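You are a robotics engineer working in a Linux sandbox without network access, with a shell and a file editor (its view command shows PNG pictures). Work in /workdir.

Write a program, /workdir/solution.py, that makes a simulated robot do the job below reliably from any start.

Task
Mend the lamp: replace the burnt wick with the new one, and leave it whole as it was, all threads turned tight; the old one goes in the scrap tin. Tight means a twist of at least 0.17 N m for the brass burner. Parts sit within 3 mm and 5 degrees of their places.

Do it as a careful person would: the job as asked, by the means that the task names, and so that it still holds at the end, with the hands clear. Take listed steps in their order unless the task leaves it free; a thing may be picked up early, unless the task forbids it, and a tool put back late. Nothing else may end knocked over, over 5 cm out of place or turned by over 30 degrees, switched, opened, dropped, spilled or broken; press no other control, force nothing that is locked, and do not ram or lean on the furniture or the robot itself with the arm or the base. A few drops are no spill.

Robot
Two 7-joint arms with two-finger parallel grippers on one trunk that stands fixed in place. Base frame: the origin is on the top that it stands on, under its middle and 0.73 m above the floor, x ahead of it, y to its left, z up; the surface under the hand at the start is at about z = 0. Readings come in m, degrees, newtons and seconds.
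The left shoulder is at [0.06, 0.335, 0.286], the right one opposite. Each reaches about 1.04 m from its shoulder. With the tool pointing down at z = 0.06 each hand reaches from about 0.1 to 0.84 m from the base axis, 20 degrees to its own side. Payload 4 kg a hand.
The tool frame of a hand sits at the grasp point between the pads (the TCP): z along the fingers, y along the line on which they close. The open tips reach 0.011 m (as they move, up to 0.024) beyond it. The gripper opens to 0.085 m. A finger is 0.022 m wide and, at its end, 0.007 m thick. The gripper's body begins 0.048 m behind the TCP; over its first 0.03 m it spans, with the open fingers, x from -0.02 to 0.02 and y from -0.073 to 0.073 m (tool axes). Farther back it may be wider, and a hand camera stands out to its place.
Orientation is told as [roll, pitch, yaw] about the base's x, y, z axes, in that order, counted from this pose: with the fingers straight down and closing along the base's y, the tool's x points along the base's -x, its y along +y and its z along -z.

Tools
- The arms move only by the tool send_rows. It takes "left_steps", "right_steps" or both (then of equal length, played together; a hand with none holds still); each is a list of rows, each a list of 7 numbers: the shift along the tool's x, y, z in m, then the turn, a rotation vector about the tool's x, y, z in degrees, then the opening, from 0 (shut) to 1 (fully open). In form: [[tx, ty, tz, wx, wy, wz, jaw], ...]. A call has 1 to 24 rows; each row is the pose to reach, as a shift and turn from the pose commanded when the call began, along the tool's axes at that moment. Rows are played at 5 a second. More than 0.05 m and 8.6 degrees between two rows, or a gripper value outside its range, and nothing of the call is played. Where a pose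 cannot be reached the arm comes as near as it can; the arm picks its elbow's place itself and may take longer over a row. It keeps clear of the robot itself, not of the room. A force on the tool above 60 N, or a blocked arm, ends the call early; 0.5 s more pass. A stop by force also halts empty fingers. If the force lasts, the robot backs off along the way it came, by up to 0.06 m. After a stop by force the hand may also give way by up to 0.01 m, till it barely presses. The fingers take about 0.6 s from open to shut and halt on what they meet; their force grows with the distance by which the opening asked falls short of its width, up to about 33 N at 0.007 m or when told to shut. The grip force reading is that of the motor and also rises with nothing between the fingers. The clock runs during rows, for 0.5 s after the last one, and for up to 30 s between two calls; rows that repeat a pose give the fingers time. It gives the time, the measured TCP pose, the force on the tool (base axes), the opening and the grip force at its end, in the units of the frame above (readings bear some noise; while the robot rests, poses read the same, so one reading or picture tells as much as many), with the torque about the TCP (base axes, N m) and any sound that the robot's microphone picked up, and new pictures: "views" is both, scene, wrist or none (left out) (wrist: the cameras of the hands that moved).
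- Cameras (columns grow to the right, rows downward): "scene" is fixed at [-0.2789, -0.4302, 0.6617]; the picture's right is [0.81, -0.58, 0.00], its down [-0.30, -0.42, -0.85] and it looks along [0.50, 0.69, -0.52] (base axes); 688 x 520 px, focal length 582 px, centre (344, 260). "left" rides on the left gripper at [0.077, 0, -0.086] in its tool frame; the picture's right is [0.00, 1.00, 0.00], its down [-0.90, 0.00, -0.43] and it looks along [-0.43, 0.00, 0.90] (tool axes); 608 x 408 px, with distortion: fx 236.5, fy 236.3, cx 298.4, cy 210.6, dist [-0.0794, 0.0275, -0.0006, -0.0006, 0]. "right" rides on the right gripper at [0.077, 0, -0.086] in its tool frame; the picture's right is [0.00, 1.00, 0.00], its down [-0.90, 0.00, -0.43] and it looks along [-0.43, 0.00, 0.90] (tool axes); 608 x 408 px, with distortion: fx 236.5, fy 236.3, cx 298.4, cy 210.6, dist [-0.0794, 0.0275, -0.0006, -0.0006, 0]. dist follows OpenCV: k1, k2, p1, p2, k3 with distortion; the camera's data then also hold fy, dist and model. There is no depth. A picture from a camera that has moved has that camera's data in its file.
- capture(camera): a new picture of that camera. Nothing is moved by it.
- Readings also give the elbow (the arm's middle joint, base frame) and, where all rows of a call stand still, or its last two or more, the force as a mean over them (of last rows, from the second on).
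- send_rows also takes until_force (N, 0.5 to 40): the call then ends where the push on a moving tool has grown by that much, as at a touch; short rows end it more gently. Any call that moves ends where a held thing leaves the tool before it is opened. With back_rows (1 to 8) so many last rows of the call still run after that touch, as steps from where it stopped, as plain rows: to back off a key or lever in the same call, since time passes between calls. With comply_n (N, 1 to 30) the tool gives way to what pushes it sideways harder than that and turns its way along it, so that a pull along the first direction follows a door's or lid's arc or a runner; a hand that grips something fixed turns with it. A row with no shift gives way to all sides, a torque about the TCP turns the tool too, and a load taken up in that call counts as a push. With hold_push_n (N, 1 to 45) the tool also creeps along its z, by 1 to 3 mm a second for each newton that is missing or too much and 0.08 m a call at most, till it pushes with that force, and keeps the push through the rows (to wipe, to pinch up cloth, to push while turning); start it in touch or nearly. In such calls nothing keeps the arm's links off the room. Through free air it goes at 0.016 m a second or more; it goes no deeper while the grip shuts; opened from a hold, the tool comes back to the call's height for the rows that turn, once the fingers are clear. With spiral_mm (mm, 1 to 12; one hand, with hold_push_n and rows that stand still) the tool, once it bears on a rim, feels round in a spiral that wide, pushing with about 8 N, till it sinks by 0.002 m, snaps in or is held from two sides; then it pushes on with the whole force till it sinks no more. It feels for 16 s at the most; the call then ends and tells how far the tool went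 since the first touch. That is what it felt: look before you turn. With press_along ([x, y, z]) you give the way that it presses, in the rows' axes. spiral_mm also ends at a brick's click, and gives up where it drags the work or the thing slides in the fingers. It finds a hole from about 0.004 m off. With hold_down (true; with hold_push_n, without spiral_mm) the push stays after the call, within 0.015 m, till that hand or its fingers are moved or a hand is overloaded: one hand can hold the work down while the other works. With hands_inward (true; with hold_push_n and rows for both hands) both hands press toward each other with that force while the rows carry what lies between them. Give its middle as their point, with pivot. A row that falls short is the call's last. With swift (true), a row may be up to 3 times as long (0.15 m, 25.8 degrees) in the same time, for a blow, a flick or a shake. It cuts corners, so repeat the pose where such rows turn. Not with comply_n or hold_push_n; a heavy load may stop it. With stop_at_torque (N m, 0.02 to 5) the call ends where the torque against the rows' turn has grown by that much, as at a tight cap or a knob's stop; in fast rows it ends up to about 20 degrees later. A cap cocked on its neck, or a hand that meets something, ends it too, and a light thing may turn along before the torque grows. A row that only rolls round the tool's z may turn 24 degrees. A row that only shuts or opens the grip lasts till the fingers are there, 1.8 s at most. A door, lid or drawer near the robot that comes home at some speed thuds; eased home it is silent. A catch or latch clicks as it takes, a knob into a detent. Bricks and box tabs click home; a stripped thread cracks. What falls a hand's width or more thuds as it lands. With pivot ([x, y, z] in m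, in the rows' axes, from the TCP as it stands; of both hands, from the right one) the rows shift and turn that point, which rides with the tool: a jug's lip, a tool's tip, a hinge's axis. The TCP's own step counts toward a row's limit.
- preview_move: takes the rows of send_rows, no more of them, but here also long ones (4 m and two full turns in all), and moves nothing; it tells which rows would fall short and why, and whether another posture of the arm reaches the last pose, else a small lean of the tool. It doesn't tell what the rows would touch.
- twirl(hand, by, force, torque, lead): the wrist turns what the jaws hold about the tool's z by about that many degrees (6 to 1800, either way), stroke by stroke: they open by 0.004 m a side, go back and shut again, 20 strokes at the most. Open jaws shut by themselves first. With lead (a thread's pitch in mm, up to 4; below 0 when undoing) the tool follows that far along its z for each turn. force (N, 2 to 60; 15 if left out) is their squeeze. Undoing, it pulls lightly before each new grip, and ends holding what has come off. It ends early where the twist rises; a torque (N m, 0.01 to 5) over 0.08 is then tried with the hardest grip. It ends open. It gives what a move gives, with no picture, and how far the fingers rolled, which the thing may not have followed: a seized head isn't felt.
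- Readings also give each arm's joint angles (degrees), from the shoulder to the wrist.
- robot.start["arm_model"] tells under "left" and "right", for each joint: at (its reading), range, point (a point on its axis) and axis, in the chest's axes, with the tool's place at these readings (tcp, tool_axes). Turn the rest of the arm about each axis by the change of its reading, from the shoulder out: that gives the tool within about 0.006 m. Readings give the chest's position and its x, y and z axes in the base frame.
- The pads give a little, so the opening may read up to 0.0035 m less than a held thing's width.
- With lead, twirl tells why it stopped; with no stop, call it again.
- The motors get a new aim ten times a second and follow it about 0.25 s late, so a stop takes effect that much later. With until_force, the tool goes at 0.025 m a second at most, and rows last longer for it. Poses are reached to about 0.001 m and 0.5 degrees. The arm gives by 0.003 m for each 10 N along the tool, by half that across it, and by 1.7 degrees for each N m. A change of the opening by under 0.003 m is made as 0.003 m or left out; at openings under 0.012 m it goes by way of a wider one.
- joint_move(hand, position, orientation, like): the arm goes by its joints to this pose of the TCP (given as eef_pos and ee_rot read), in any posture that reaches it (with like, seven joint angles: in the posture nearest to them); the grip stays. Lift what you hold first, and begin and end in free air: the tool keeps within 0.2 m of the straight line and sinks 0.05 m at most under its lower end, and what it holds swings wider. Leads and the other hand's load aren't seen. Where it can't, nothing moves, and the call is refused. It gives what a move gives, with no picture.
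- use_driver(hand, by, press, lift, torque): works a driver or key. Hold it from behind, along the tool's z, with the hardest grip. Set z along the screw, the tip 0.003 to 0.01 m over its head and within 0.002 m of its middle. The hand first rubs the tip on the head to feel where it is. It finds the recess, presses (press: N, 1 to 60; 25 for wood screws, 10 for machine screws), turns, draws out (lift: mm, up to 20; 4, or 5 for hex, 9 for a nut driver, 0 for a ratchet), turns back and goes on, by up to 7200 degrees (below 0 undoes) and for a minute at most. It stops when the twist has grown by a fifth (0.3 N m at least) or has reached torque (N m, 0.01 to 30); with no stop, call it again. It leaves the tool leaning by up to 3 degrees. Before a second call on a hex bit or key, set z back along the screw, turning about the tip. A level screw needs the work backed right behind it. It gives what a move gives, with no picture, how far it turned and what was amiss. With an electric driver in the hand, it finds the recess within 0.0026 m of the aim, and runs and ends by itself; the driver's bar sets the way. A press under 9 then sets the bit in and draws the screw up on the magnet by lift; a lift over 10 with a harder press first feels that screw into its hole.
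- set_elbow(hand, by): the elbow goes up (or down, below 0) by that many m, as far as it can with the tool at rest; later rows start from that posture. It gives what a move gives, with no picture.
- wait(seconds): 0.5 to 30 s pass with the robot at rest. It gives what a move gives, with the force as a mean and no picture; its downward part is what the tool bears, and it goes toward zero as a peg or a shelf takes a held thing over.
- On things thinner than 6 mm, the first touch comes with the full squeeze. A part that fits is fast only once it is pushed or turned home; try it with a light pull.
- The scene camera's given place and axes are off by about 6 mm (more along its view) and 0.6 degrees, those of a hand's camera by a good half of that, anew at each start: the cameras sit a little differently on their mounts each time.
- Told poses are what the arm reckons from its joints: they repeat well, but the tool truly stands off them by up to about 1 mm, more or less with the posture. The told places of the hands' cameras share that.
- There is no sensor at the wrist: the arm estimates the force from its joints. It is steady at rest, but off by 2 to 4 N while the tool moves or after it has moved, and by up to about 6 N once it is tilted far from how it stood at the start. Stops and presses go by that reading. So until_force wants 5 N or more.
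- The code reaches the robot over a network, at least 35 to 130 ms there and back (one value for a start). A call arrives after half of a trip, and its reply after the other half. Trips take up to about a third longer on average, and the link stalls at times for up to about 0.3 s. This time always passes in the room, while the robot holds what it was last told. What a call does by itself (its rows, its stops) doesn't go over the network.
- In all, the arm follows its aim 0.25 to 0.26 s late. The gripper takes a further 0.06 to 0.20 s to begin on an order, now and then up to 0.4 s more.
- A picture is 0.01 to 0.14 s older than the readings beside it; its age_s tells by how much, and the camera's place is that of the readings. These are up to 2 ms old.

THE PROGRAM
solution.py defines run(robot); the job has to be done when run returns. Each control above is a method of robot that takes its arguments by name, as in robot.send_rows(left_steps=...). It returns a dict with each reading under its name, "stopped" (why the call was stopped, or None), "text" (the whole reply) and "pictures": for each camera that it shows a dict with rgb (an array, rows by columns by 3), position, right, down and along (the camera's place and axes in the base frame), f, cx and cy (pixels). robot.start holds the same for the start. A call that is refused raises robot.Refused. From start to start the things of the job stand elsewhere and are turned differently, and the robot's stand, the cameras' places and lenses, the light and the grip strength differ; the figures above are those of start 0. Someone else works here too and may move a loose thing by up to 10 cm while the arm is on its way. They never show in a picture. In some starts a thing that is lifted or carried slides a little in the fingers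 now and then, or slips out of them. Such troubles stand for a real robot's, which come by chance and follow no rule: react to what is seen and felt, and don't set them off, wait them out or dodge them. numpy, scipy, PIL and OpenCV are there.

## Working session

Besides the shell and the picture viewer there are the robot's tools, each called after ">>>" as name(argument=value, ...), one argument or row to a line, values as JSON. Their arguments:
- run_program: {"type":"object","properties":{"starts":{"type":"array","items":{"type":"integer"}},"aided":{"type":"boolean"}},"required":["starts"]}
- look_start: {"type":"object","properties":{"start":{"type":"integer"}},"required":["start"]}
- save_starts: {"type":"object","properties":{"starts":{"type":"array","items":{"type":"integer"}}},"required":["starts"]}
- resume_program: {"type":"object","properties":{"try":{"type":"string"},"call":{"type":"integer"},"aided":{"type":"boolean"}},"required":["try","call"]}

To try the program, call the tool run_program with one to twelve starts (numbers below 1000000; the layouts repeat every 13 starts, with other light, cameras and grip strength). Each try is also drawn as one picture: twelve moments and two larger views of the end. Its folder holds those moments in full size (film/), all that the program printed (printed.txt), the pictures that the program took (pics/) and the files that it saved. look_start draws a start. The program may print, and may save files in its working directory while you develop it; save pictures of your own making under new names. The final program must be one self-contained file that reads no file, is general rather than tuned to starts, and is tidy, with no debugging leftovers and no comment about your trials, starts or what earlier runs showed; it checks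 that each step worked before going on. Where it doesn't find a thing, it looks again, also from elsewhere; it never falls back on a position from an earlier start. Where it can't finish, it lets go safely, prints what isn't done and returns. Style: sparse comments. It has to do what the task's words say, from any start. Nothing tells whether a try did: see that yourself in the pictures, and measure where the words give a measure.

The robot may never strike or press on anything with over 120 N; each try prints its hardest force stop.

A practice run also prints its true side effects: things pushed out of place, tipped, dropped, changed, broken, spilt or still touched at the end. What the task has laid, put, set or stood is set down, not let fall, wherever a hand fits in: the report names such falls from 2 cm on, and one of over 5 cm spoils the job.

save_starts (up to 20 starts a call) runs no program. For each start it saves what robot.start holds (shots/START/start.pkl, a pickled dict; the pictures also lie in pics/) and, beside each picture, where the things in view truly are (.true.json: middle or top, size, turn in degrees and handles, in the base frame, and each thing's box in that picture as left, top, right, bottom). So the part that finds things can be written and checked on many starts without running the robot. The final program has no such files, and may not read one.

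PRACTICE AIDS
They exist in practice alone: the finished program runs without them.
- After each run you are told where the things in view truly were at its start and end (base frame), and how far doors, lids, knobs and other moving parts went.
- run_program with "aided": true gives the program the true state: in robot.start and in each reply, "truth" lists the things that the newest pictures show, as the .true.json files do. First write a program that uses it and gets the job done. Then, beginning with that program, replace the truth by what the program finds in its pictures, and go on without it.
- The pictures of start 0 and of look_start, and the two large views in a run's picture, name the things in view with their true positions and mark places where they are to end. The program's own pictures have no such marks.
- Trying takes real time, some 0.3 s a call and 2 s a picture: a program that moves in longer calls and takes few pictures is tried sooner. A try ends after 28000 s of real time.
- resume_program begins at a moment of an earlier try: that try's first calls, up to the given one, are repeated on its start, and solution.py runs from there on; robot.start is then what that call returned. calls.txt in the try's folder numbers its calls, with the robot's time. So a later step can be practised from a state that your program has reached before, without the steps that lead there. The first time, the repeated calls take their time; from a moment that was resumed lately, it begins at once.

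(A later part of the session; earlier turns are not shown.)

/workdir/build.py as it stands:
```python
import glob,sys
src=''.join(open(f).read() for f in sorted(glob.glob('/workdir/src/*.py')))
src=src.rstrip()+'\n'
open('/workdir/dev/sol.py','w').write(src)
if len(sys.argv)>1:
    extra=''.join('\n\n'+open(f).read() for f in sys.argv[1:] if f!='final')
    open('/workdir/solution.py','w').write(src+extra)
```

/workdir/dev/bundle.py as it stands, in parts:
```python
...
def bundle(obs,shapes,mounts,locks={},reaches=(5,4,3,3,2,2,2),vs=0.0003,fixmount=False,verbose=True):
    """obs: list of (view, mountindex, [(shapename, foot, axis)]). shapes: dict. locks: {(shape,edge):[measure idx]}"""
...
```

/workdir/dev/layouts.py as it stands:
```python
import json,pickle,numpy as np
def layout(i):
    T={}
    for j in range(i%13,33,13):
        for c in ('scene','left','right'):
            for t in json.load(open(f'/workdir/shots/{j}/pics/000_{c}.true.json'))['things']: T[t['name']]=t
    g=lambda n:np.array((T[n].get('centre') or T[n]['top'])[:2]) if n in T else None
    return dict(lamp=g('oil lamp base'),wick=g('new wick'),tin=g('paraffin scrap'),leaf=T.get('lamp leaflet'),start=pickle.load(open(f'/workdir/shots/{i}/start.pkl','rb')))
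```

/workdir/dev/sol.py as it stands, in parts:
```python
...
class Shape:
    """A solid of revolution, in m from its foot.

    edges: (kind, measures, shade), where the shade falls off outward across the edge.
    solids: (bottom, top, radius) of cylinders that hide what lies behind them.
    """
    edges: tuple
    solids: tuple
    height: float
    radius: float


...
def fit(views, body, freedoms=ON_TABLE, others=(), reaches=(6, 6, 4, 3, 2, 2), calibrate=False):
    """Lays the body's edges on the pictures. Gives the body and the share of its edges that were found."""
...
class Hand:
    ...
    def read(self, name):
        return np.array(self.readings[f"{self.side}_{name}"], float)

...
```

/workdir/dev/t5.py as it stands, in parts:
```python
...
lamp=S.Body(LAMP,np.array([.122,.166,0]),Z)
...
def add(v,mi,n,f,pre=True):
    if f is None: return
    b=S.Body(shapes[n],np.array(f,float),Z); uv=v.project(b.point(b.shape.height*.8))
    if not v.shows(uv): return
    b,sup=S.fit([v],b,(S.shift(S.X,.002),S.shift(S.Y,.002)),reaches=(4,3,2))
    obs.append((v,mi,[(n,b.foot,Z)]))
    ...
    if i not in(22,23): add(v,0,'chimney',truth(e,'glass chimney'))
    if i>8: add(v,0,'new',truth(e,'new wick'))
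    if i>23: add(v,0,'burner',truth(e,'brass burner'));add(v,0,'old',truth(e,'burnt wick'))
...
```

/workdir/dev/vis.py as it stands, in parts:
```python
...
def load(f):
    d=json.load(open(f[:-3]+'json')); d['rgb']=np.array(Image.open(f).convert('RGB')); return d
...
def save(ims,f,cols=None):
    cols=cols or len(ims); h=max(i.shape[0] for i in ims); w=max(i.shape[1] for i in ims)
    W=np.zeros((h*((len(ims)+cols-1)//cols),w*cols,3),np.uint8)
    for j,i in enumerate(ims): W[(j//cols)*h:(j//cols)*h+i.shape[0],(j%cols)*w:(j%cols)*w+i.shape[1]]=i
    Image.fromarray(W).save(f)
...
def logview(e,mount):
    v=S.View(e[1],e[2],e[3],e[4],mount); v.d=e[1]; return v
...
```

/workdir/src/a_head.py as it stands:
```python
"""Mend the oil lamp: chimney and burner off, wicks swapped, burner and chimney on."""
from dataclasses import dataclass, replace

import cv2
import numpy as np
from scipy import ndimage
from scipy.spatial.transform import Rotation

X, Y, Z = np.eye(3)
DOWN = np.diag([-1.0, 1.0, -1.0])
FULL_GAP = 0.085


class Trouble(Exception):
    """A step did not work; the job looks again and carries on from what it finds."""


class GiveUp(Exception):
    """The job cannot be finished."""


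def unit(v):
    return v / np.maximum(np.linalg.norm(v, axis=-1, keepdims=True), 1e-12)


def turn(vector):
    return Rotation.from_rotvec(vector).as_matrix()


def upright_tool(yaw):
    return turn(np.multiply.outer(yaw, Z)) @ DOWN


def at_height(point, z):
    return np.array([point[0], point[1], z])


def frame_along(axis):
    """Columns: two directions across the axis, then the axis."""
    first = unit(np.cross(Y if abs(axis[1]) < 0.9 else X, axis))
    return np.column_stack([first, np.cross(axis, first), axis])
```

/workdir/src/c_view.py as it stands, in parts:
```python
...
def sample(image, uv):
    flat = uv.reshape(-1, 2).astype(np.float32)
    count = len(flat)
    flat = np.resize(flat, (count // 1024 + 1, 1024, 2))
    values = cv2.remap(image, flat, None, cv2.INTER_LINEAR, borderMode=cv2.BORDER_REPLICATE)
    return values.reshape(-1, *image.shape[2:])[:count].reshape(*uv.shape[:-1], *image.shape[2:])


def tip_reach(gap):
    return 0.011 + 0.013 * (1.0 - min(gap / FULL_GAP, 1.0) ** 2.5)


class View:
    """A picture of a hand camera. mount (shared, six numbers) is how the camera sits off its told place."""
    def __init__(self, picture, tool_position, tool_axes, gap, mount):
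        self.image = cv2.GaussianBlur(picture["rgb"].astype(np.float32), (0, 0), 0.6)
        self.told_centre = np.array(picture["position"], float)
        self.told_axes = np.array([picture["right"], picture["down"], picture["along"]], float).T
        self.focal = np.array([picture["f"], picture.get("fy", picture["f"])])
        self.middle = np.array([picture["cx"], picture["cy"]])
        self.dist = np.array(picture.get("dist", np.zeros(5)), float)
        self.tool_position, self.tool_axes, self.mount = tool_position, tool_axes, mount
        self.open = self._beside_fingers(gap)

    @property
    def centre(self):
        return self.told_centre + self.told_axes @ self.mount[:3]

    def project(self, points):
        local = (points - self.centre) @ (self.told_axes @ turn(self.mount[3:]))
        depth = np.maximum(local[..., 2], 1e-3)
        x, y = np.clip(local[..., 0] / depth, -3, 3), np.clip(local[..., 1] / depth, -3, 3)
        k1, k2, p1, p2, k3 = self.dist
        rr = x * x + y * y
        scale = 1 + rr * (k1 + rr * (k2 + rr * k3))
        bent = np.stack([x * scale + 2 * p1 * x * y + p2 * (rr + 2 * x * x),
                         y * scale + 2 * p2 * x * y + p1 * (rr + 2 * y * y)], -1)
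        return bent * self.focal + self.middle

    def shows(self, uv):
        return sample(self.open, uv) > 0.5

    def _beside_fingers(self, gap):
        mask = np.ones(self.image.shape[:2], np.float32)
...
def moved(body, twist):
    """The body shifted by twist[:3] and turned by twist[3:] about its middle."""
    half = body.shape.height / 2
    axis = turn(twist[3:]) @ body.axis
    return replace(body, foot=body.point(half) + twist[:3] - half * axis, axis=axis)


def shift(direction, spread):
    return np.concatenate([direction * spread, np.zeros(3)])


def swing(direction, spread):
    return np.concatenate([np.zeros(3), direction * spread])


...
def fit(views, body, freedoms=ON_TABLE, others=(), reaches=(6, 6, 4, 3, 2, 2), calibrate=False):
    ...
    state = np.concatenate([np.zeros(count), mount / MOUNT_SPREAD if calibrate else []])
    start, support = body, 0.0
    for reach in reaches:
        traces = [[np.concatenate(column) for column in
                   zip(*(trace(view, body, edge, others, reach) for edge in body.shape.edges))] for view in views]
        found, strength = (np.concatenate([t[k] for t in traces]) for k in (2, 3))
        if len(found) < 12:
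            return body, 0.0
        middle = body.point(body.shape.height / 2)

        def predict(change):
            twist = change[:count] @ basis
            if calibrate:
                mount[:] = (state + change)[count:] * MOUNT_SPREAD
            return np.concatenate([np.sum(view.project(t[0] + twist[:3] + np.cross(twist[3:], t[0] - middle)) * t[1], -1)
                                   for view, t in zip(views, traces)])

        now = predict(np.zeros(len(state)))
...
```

View /workdir/tmp/a.png

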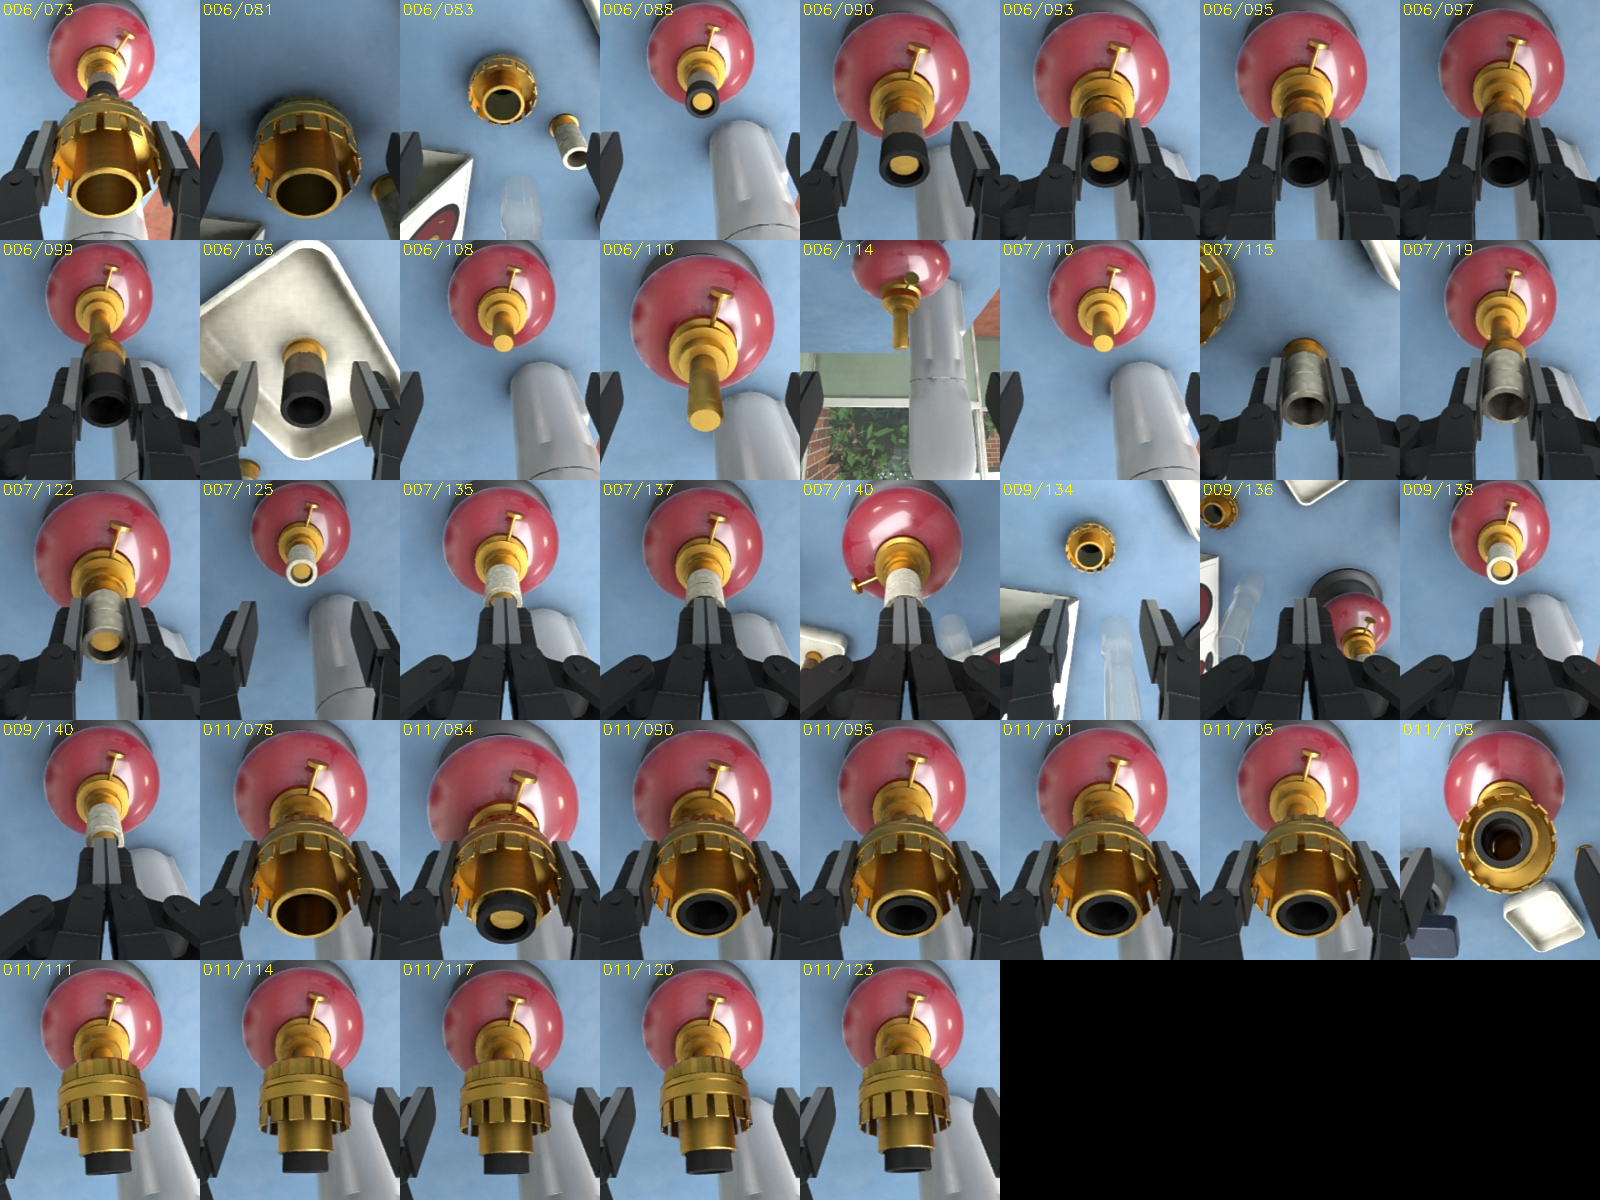

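```bash
cd /workdir && sed -i 's/\[:count\].reshape(\*uv.shape\[:-1\], \*image.shape\[2:\])/[:count].reshape(uv.shape[:-1] + image.shape[2:])/' src/c_view.py && python3 build.py && python3 dev/t5.py | cut -c1-200
```

```text
[0.1237 0.1663 0.    ] 0.7477827050997783 [-3.32 -0.68  1.82  1.12  4.21 -2.24]
[0.1237 0.1663 0.    ] 0.7488913525498891 [-3.31 -0.69  1.82  1.08  4.21 -2.25]
old 0 ('rim', (0.046, 0.01152), 'dark') 553 inl 0.64 med 0.18 w 0.71
old 1 ('rim', (0.04664, 0.00835), 'dark') 568 inl 0.79 med 0.12 w 0.82
old 2 ('side', (0.037, 0.045, 0.01139, 0.01145), 'dark') 264 inl 0.99 med 0.12 w 1.00
old 3 ('rim', (0.00456, 0.01352), 'brass') 373 inl 0.24 med 0.33 w 0.16
old 4 ('rim', (0.03321, 0.01149), 'dark') 336 inl 0.85 med 0.21 w 0.98
new 0 ('rim', (0.046, 0.01146), 'light') 725 inl 0.94 med 0.12 w 0.96
new 1 ('rim', (0.0461, 0.00822), 'dark') 756 inl 1.00 med 0.12 w 0.99
new 2 ('side', (0.014, 0.045, 0.01153, 0.01145), 'grey') 342 inl 0.87 med 0.12 w 0.92
new 3 ('rim', (0.0024, 0.01408), 'brass') 570 inl 0.85 med 0.20 w 0.89
new 4 ('rim', (0.01393, 0.01152), 'blue') 496 inl 0.51 med 0.41 w 0.68
burner 0 ('rim', (0.046, 0.01444), 'brass') 1056 inl 0.40 med 0.48 w 0.47
burner 1 ('rim', (0.04634, 0.01195), 'dark') 1056 inl 0.75 med 0.24 w 0.90
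burner 2 ('rim', (0.00869, 0.02528), 'shadow') 567 inl 0.40 med 0.73 w 0.71
burner 3 ('rim', (0.01844, 0.02552), 'light') 679 inl 0.35 med 0.80 w 0.65
burner 4 ('rim', (0.02642, 0.02495), 'any') 902 inl 0.61 med 0.51 w 0.89
burner 5 ('rim', (-0.00196, 0.02063), 'shadow') 315 inl 0.48 med 0.67 w 0.76
chimney 0 ('rim', (0.15, 0.01782), 'warm') 687 inl 0.90 med 0.12 w 0.78
chimney 1 ('rim', (0.14997, 0.01591), 'cool') 705 inl 0.88 med 0.13 w 0.78
chimney 2 ('side', (0.07, 0.145, 0.01757, 0.01768), 'warm') 395 inl 0.67 med 0.29 w 0.69
chimney 3 ('rim', (0.00124, 0.02169), 'warm') 912 inl 0.35 med 0.61 w 0.40
chimney 4 ('side', (0.002, 0.025, 0.02104, 0.02129), 'warm') 456 inl 0.71 med 0.35 w 0.68
mount [ 0.3  -0.7  -2.19 -0.84  4.88  2.5 ]
mount [-3.31 -0.69  1.82  1.08  4.21 -2.25]
view shifts [[0.0, 0.03, -0.02], [0.01, 0.05, -0.02], [-0.0, 0.03, 0.01], [-0.04, -0.05, -0.07], [0.02, -0.0, -0.0], [0.0, 0.01, 0.08], [-0.04, 0.15, -0.02], [-0.21, 0.14, 0.12], [-0.12, -0.09, 0.05],
```

View /workdir/tmp/a.png

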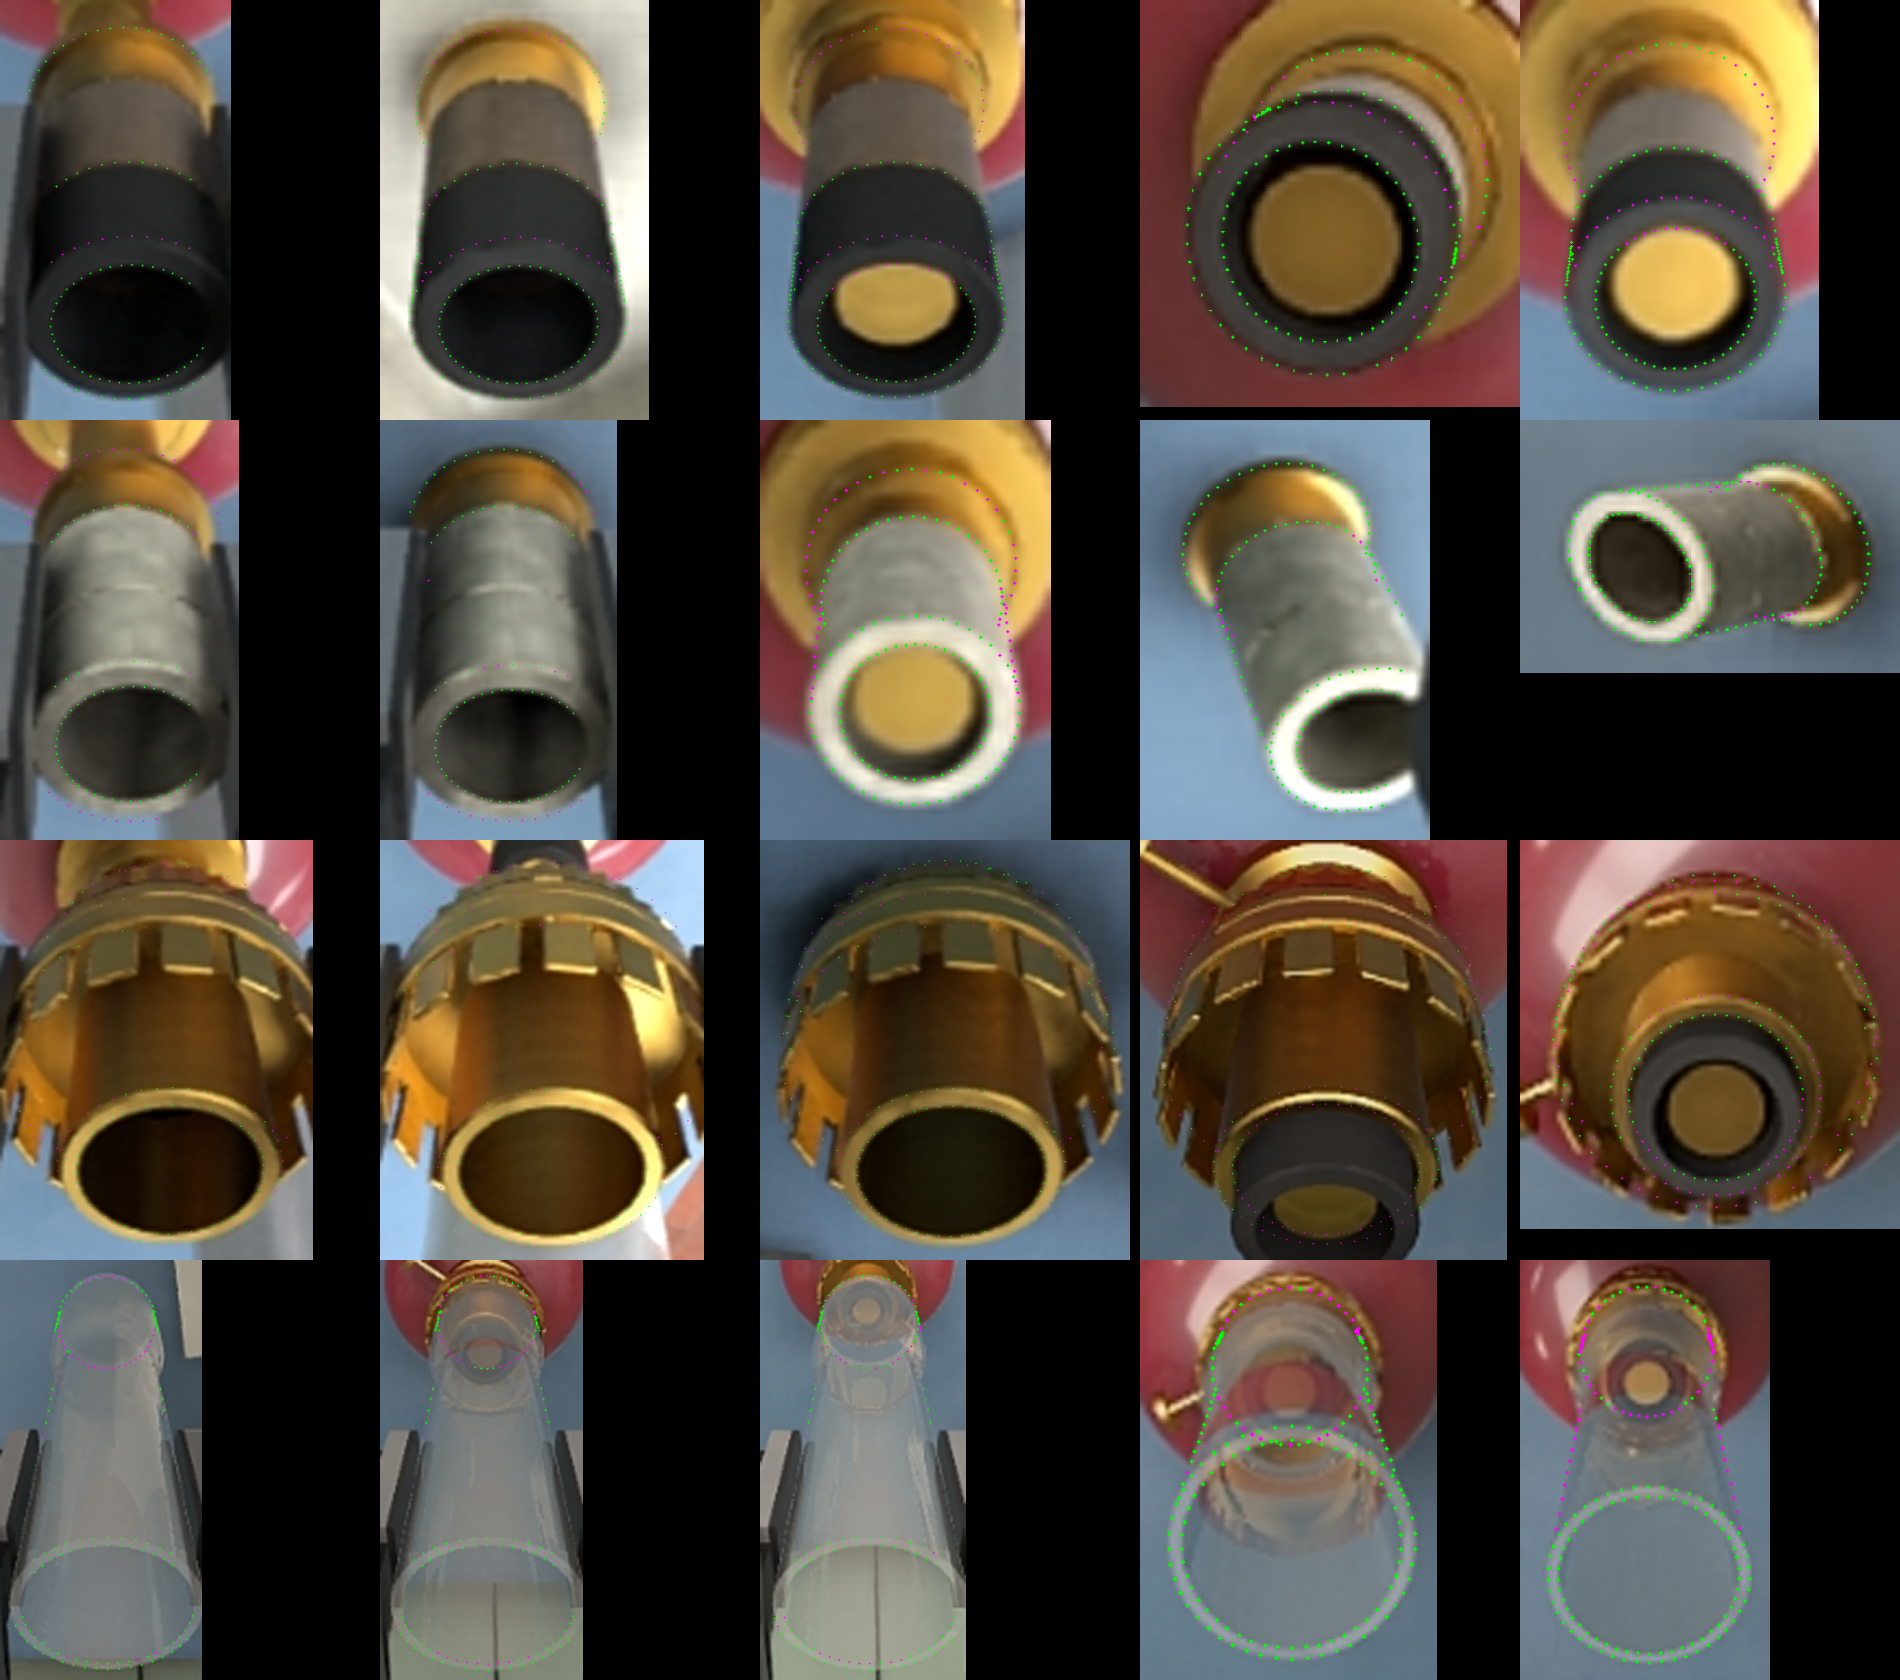

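```bash
cd /workdir
cat > src/b_shapes.py <<'EOF'
# ---------------------------------------------------------------- the parts

@dataclass(frozen=True)
class Shape:
    """A solid of revolution, in m from its foot.

    edges: (kind, measures, shade), where the shade falls off outward across the edge.
    solids: (bottom, top, radius) of cylinders that hide what lies behind them.
    spots: (colour, height, aside, above): places in its picture, mirrored about the axis.
    """
    edges: tuple
    solids: tuple
    spots: tuple
    height: float
    radius: float


@dataclass(frozen=True)
class Body:
    shape: Shape
    foot: np.ndarray
    axis: np.ndarray

    def point(self, height):
        return self.foot + height * self.axis

    @property
    def middle(self):
        return self.point(self.shape.height / 2)

    @property
    def top(self):
        return self.point(self.shape.height)


@dataclass(frozen=True)
class Part:
    """seat: height of its foot on the lamp. meets: the same where it first fits over something."""
    name: str
    shape: Shape
    seat: float
    meets: float
    hold: float
    width: float


def wick_spots(cloth, tip):
    return ((tip, 0.046, 0.0095, 0), (tip, 0.04, 0.005, 0), (cloth, 0.026, 0.006, -0.003), ("brass", 0.004, 0.004, -0.008),
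            ("brass", 0.003, 0.009, -0.005), ("table", 0.012, 0.021, 0), ("table", 0.038, 0.02, 0),
            ("table", 0, 0.008, -0.021), ("table", 0.046, 0.008, 0.019))


LAMP = Shape(
    edges=(("rim", (0.003, 0.064), "shadow"),
           ("ball", (0.0688, 0.0549, 0.0293), "red"),
           ("rim", (0.1014, 0.022), "light"),
           ("rim", (0.162, 0.0065), "light")),
    solids=((0.060, 0.078, 0.0535), (0.050, 0.088, 0.044), (0.088, 0.1115, 0.018), (0.112, 0.160, 0.007)),
    spots=(("red", 0.069, 0.047, 0), ("red", 0.069, 0.036, -0.025), ("red", 0.069, 0.012, -0.038), ("red", 0.069, 0.043, 0.015),
           ("brass", 0.112, 0.016, -0.006), ("table", 0.069, 0.066, 0.015), ("table", 0.069, 0.05, 0.045),
           ("table", 0, 0.073, -0.02), ("table", 0, 0.035, -0.068)),
    height=0.162, radius=0.064)
NEW_WICK = Part("new wick", seat=0.120, meets=0.162, hold=0.036, width=0.0225, shape=Shape(
    edges=(("rim", (0.046, 0.01146), "light"),
           ("rim", (0.046, 0.0082), "dark"),
           ("side", (0.015, 0.044, 0.0115, 0.0115), "grey"),
           ("rim", (0.0024, 0.0141), "brass"),
           ("rim", (0.0139, 0.0115), "blue")),
    solids=((0.0, 0.0455, 0.011),), spots=wick_spots("pale", "pale"), height=0.046, radius=0.014))
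OLD_WICK = Part("old wick", seat=0.120, meets=0.162, hold=0.036, width=0.0225, shape=Shape(
    edges=(("rim", (0.046, 0.0115), "dark"),
           ("rim", (0.0466, 0.00835), "dark"),
           ("side", (0.035, 0.045, 0.0114, 0.0114), "dark"),
           ("rim", (0.0024, 0.0141), "brass"),
           ("rim", (0.0332, 0.0115), "dark")),
    solids=((0.0, 0.0455, 0.011),), spots=wick_spots("thing", "dark"), height=0.046, radius=0.014))
BURNER = Part("burner", seat=0.112, meets=0.137, hold=0.026, width=0.0507, shape=Shape(
    edges=(("rim", (0.046, 0.0144), "brass"),
           ("rim", (0.0463, 0.01195), "dark"),
           ("rim", (0.0105, 0.0253), "shadow"),
           ("rim", (0.0184, 0.0255), "light"),
           ("rim", (0.0264, 0.025), "any")),
    solids=((0.0, 0.012, 0.0195), (0.012, 0.026, 0.024), (0.026, 0.0455, 0.0137)),
    spots=(("brass", 0.018, 0.019, 0), ("brass", 0.014, 0.008, -0.014), ("brass", 0.032, 0.009, 0), ("brass", 0.046, 0.0125, 0),
           ("table", 0.018, 0.035, 0), ("table", 0, 0.015, -0.031), ("table", 0.046, 0.018, 0.026)),
    height=0.046, radius=0.0255))
CHIMNEY = Part("chimney", seat=0.128, meets=0.139, hold=0.127, width=0.0353, shape=Shape(
    edges=(("rim", (0.150, 0.0178), "warm"),
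           ("rim", (0.150, 0.0159), "cool"),
           ("side", (0.07, 0.145, 0.0176, 0.0176), "warm"),
           ("side", (0.002, 0.025, 0.0211, 0.0212), "warm"),
           ("rim", (0.001, 0.0214), "warm")),
    solids=(),
    spots=(*(("glass", height, 0.009, 0) for height in (0.005, 0.04, 0.075, 0.11, 0.145)),
           *(("clear", height, 0.03, 0) for height in (0.01, 0.075, 0.14)),
           ("clear", 0, 0.008, -0.03), ("clear", 0.15, 0.008, 0.026)),
    height=0.150, radius=0.0215))
THREAD_PITCH, THREAD_RISE = 1.5, 0.003
TIN_SIZE, TIN_FLOOR = np.array([0.12, 0.09, 0.026]), 0.004


def stacked(parts):
    """The lamp's base with these parts on it, as one shape."""
    edges, solids = list(LAMP.edges), list(LAMP.solids)
    for part in parts:
        for kind, measures, shade in part.shape.edges:
            heights = 2 if kind == "side" else 1
            if measures[0] + part.seat > 0.13:
                edges.append((kind, (*np.add(measures[:heights], part.seat), *measures[heights:]), shade))
        solids += [(bottom + part.seat, min(top + part.seat, 0.161), radius) for bottom, top, radius in part.shape.solids]
    return replace(LAMP, edges=tuple(edges), solids=tuple(solids))


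EOF
python3 - <<'EOF'
s=open('/workdir/src/c_view.py').read()
s=s.replace("middle = body.point(body.shape.height / 2)\n","middle = body.middle\n")
s=s.replace('''    half = body.shape.height / 2
    axis = turn(twist[3:]) @ body.axis
    return replace(body, foot=body.point(half) + twist[:3] - half * axis, axis=axis)''','''    axis = turn(twist[3:]) @ body.axis
    return replace(body, foot=body.middle + twist[:3] - body.shape.height / 2 * axis, axis=axis)''')
s=s.replace('''        self.open = self._beside_fingers(gap)
''','''        self.open = self._beside_fingers(gap)

    @cached_property
    def colours(self):
        """How well each pixel goes with each kind of surface, judged against the table's blue."""
        red, green, blue = np.moveaxis(np.log(self.image + 6), -1, 0)
        bright = (red + green + blue) / 3
        plain = (blue - red > 0.15) & (blue > green) & (self.open > 0)
        tint = np.median((blue - red)[plain]) if plain.any() else 0.4
        bright -= np.median(bright[plain] if plain.any() else bright)
        cool = (blue - red) / tint
        around = cv2.medianBlur(np.clip(cool * 100, 0, 255).astype(np.uint8), 61) / np.float32(100)
        table = ramp(cool, 0.35, 0.6) * ramp(bright, -1.1, -0.7)
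        glass = ramp(around - cool, 0.06, 0.18) * ramp(cool, -0.1, 0.15)
        return {"table": table, "thing": 1 - table, "glass": glass, "clear": table * (1 - glass),
                "red": ramp(red - green, 0.25, 0.5) * ramp(blue - green, -0.15, -0.03),
                "brass": ramp(green - blue, 0.2, 0.4) * ramp(red - green, -0.05, 0.05) * ramp(red + blue - 2 * green, 0.25, 0.1),
                "floor": ramp(red - green, 0.22, 0.35) * ramp(green - blue, 0.05, 0.12) * ramp(red + blue - 2 * green, 0.05, 0.15),
                "pale": ramp(cool, 0.55, 0.3) * ramp(cool, -1.1, -0.7) * ramp(bright, -1.0, -0.6),
                "dark": ramp(bright, -0.4, -0.8) * ramp(np.abs(cool), 0.8, 0.5)}
''')
s=s.replace('''def tip_reach(gap):''','''def ramp(values, zero, one):
    return np.clip((values - zero) / (one - zero), 0, 1)


def tip_reach(gap):''')
open('/workdir/src/c_view.py','w').write(s)
s=open('/workdir/src/a_head.py').read()
s=s.replace("from dataclasses import dataclass, replace\n","from dataclasses import dataclass, replace\nfrom functools import cached_property\n")
open('/workdir/src/a_head.py','w').write(s)
EOF
python3 build.py; cat >> dev/vis.py <<'EOF'
import pickle
def startview(i,side):
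    st=pickle.load(open(f'/workdir/shots/{i}/start.pkl','rb')); p=st['pictures'][side]
    T=Rot.from_euler('xyz',st[side+'_ee_rot'],degrees=True).as_matrix()@S.DOWN
    v=S.View(p,np.array(st[side+'_eef_pos']),T,.085,np.zeros(6)); v.d=p; return v
def classim(v):
    c=v.colours; col=dict(table=(0,0,160),glass=(0,255,90),red=(255,0,0),brass=(255,200,0),floor=(110,0,110),pale=(200,200,200),dark=(0,90,90))
    return np.clip(sum(c[k][...,None]*np.array(col[k]) for k in col),0,255).astype(np.uint8)
EOF
cat > dev/t4.py <<'EOF'
from vis import *
from layouts import layout
for i in range(13):
    st=layout(i)['start']; print(i,st['left_eef_pos'],st['right_eef_pos'],st['left_ee_rot'],st['right_ee_rot'])
print(st['arm_model']['left']['range'])
log=pickle.load(open('runs/012_start10/log.pkl','rb'))
V=[startview(i,s) for i,s in ((0,'right'),(4,'left'),(9,'right'),(16,'right'),(20,'right'),(25,'right'))]+[logview(log[i],np.zeros(6)) for i in (28,31)]
ims=[]
for v in V: ims+=[v.d['rgb'],classim(v)]
save([cv2.resize(i,None,fx=.75,fy=.75,interpolation=cv2.INTER_AREA) for i in ims],'tmp/a.png',4)
EOF
python3 dev/t4.py
```

```text
0 [0.3568, 0.4883, 0.4341] [0.4561, 0.058, 0.3723] [0.0, 0.1, 0.0] [0.0, 0.0, 0.0]
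1 [0.3777, 0.3904, 0.4403] [0.4538, 0.0752, 0.3686] [0.0, 0.0, 0.0] [0.0, 0.0, 0.1]
2 [0.4125, 0.5047, 0.4106] [0.3742, 0.0353, 0.4427] [0.2, 0.0, 0.0] [0.0, 0.0, 0.0]
3 [0.3368, 0.4262, 0.4308] [0.4555, 0.0578, 0.3805] [0.0, 0.0, 0.1] [0.0, 0.0, 0.1]
4 [0.3305, 0.4976, 0.4606] [0.3721, 0.055, 0.4017] [0.0, 0.0, 0.1] [0.1, -0.1, 0.0]
5 [0.3031, 0.3454, 0.4108] [0.3754, 0.0128, 0.4676] [0.1, 0.1, 0.0] [0.0, 0.1, 0.1]
6 [0.3753, -0.0287, 0.4646] [0.3309, -0.4305, 0.4554] [0.0, 0.0, 0.0] [0.2, 0.1, 0.0]
7 [0.295, 0.4572, 0.4276] [0.3687, 0.0744, 0.3429] [0.0, 0.0, 0.1] [0.1, 0.0, 0.0]
8 [0.4121, 0.4668, 0.4059] [0.3758, 0.0176, 0.3997] [0.0, 0.1, 0.0] [0.0, 0.0, 0.0]
9 [0.3305, 0.1801, 0.4305] [0.3436, -0.1523, 0.465] [0.0, 0.0, 0.0] [0.0, 0.0, 0.0]
10 [0.4592, 0.0306, 0.4395] [0.332, -0.3188, 0.4284] [0.0, 0.0, 0.1] [0.1, 0.0, 0.0]
11 [0.3673, 0.5082, 0.411] [0.3756, 0.0183, 0.4445] [0.0, 0.0, 0.1] [0.0, 0.0, 0.0]
12 [0.453, 0.0756, 0.3427] [0.3967, -0.2321, 0.377] [0.0, 0.0, -0.1] [0.0, 0.0, 0.0]
[[-175.0, 175.0], [-126.0, 126.0], [-175.0, 175.0], [2.0, 145.0], [-175.0, 175.0], [-117.0, 117.0], [-175.0, 175.0]]
```

View /workdir/tmp/a.png

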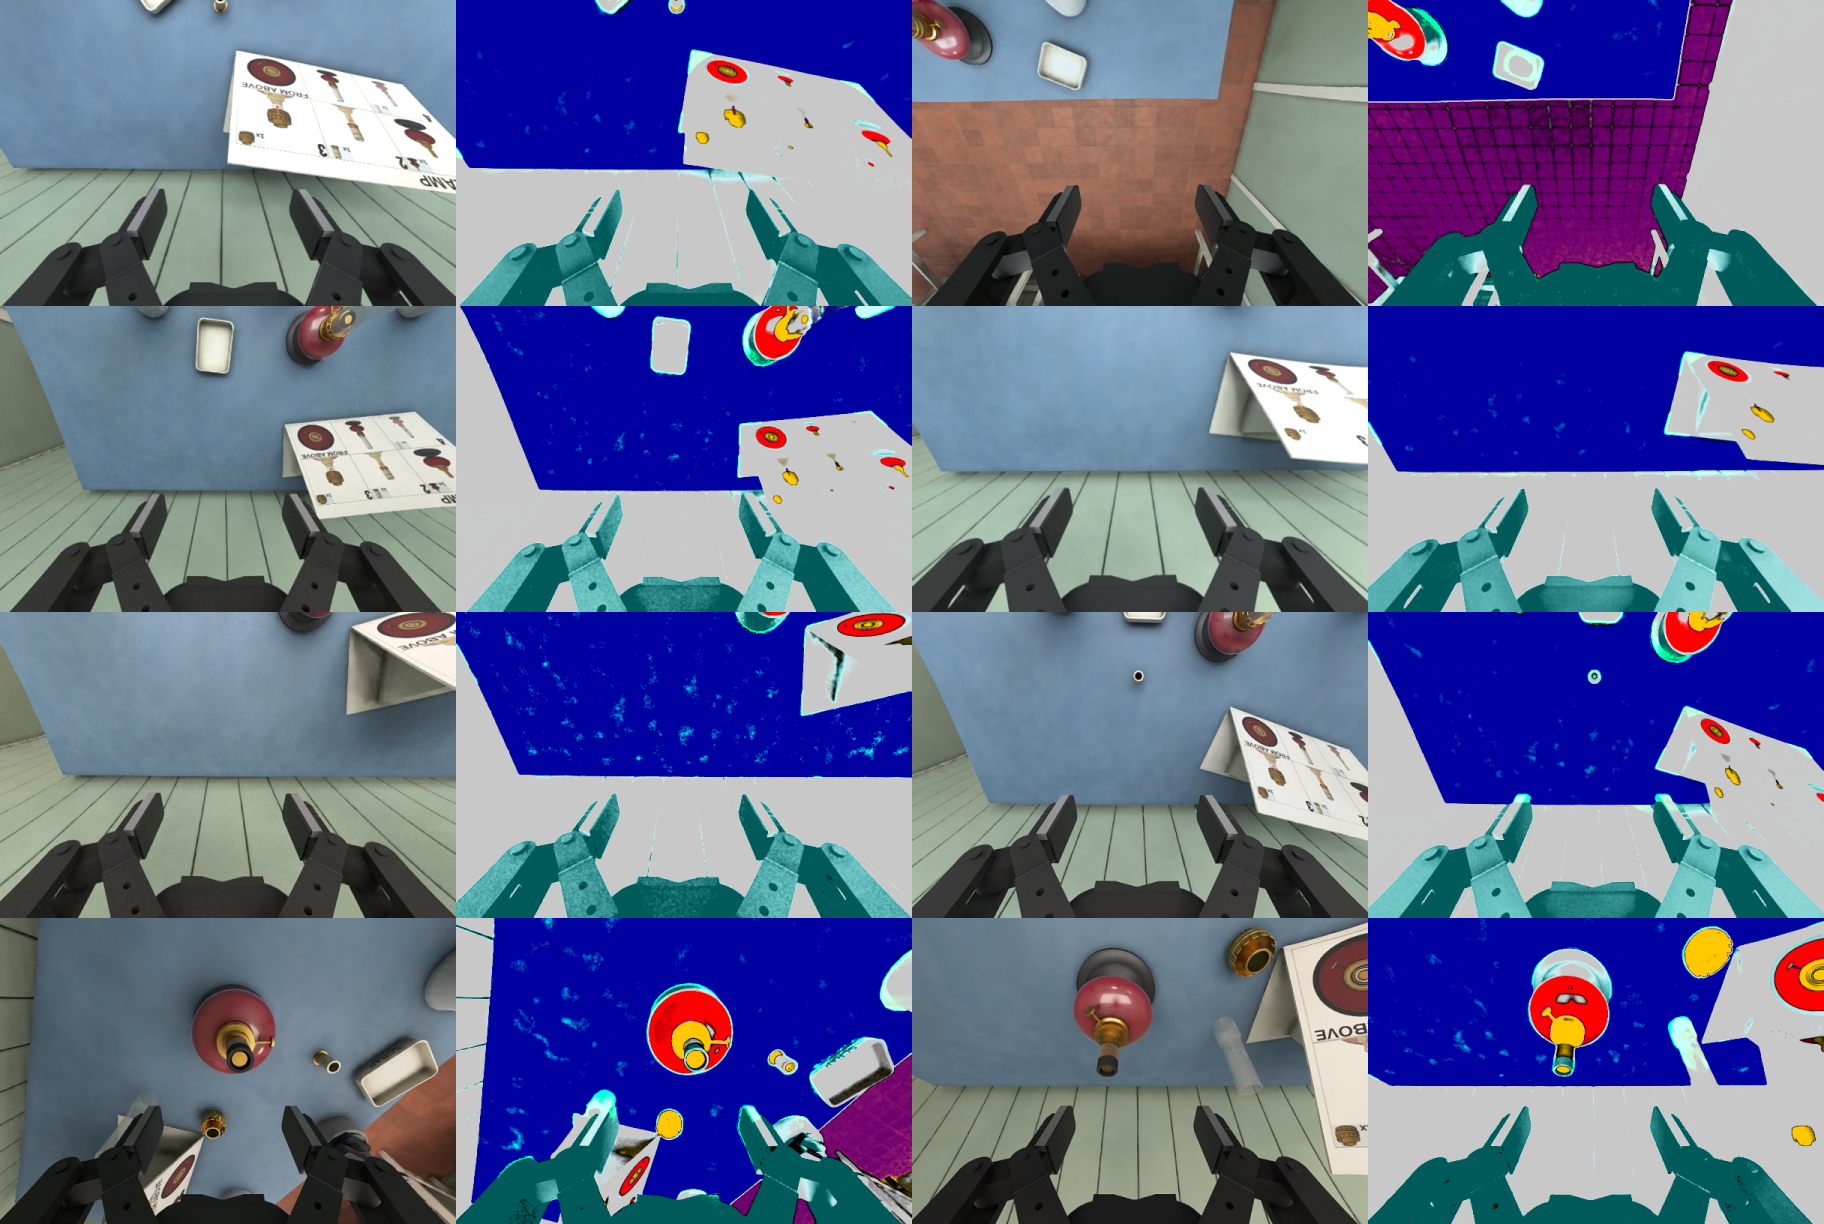

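```bash
cd /workdir && cat > dev/t6.py <<'EOF'
from vis import *
log=pickle.load(open('runs/012_start10/log.pkl','rb'))
Z=S.Z; X=S.X; Y=S.Y
ref=np.array([0.3,-0.7,-2.19,-0.84,4.88,2.5])/1000
FREE=S.ON_TABLE+(S.swing(X,.006),S.swing(Y,.006),S.shift(Z,.0005))
def err(m,P):
    "lateral error at tool point P (depth known) when mount m is used"
    a,b=logview(log[9],ref),logview(log[9],m); W=a.tool_position+a.tool_axes@P; uv=a.project(W); d=np.zeros(2)
    for _ in range(3):
        f=lambda d:b.project(W+a.tool_axes[:,:2]@d); J=np.array([(f(d+e)-f(d))/1e-4 for e in 1e-4*np.eye(2)]).T; d=d+np.linalg.solve(J,uv-f(d))
    return (d*1000).round(2)
for name,idx,parts in (('none',[],[]),('whole',[0,1,5],[S.CHIMNEY]),('whole',[2,3,4],[S.CHIMNEY]),('whole',[0,1,5,6],[S.CHIMNEY]),('whole',[0,1,2,3,4,5],[S.CHIMNEY]),('b',[9,10,14],[S.OLD_WICK,S.BURNER]),('b',[9,10,14,19],[S.OLD_WICK,S.BURNER]),('b',[11,12,13],[S.OLD_WICK,S.BURNER]),('b',[9,14],[S.OLD_WICK,S.BURNER]),('b',[9,11,13],[S.OLD_WICK,S.BURNER]),('b',[9,10,14,19],[S.OLD_WICK]),('b',[9,19],[S.OLD_WICK]),('o',[24,25,29],[S.OLD_WICK]),('o',[26,27,28],[S.OLD_WICK])):
    m=np.zeros(6); sup=0; b=S.Body(S.stacked(parts),np.array([.328,-.057 if name!='o' else -.087,0]),Z)
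    if idx:
        V=[logview(log[i],m) for i in idx]
        b,sup=S.fit(V,b,FREE,calibrate=True,reaches=(8,8,6,4,3,2,2))
    print(name,idx,round(sup,2),(m*1000).round(1),(b.top*1000).round(1),[err(m,np.array(P)).tolist() for P in ((0,0,-.02),(0,0,.04),(.04,0,.04),(0,0,.13))])
EOF
python3 dev/t6.py
```

```text
none [] 0 [0. 0. 0. 0. 0. 0.] [328. -57. 162.] [[0.46, -0.62], [-0.42, -0.97], [-0.97, -0.97], [-0.78, -1.47]]
whole [0, 1, 5] 0.84 [ 0.2 -0.5 -1.9 -0.7  6.2 -0.2] [329.5 -56.7 162. ] [[-0.13, 0.13], [-0.2, 0.13], [-0.26, 0.01], [-0.23, 0.12]]
whole [2, 3, 4] 0.82 [-0.  -0.7 -2.4 -1.1  7.2 -3.4] [329.5 -56.6 161.9] [[-0.2, 0.15], [-0.11, 0.12], [-0.05, -0.14], [-0.08, 0.07]]
whole [0, 1, 5, 6] 0.82 [ 0.2 -0.5 -1.9 -0.7  6.3  0.1] [329.5 -56.7 162. ] [[-0.13, 0.1], [-0.21, 0.11], [-0.27, -0.0], [-0.24, 0.13]]
whole [0, 1, 2, 3, 4, 5] 0.83 [ 0.  -0.6 -2.1 -0.8  7.4 -2.3] [329.5 -56.7 162. ] [[-0.12, 0.13], [-0.15, 0.14], [-0.16, -0.08], [-0.15, 0.15]]
b [9, 10, 14] 0.65 [ 0.3  0.  -1.4  2.2  5.6  0.5] [329.5 -56.7 162. ] [[-0.02, 0.17], [-0.2, 0.15], [-0.44, 0.07], [-0.09, 0.13]]
b [9, 10, 14, 19] 0.62 [ 0.3  0.  -2.   1.8  5.7  1.4] [329.5 -56.7 162. ] [[-0.5, 0.09], [-0.39, 0.11], [-0.44, 0.05], [-0.17, 0.13]]
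b [11, 12, 13] 0.7 [ 0.2 -0.1 -2.   1.1  6.3 -4.8] [329.7 -56.7 161.9] [[-0.37, 0.29], [-0.3, 0.18], [-0.35, -0.11], [-0.15, 0.01]]
b [9, 14] 0.64 [ 0.5 -0.3 -1.6  1.2  3.6  1.4] [329.4 -56.9 162. ] [[0.12, 0.16], [-0.04, 0.06], [-0.23, 0.04], [0.01, -0.09]]
b [9, 11, 13] 0.68 [ 0.6 -0.  -1.7  1.5  4.6  2. ] [329.7 -56.7 162. ] [[-0.28, 0.26], [-0.31, 0.23], [-0.44, 0.22], [-0.18, 0.19]]
b [9, 10, 14, 19] 0.67 [ 0.3 -0.1 -1.9  1.2  5.7  1.2] [329.5 -56.7 162. ] [[-0.35, 0.11], [-0.31, 0.11], [-0.38, 0.05], [-0.16, 0.13]]
b [9, 19] 0.68 [ 0.2  0.9 -1.7  2.5  5.   2.2] [330.4 -56.9 162. ] [[-1.34, -0.06], [-1.17, -0.06], [-1.22, -0.07], [-0.87, -0.06]]
o [24, 25, 29] 0.85 [ 0.6  0.1 -1.4  2.1  4.9 -0.9] [330.2 -86.3 162. ] [[-0.23, 0.41], [-0.38, 0.32], [-0.6, 0.2], [-0.26, 0.19]]
o [26, 27, 28] 0.84 [ 0.5 -0.4 -2.2 -1.5  4.7 -0.4] [330.1 -86.7 162. ] [[-0.5, 0.33], [-0.45, 0.25], [-0.39, 0.15], [-0.48, 0.12]]
```

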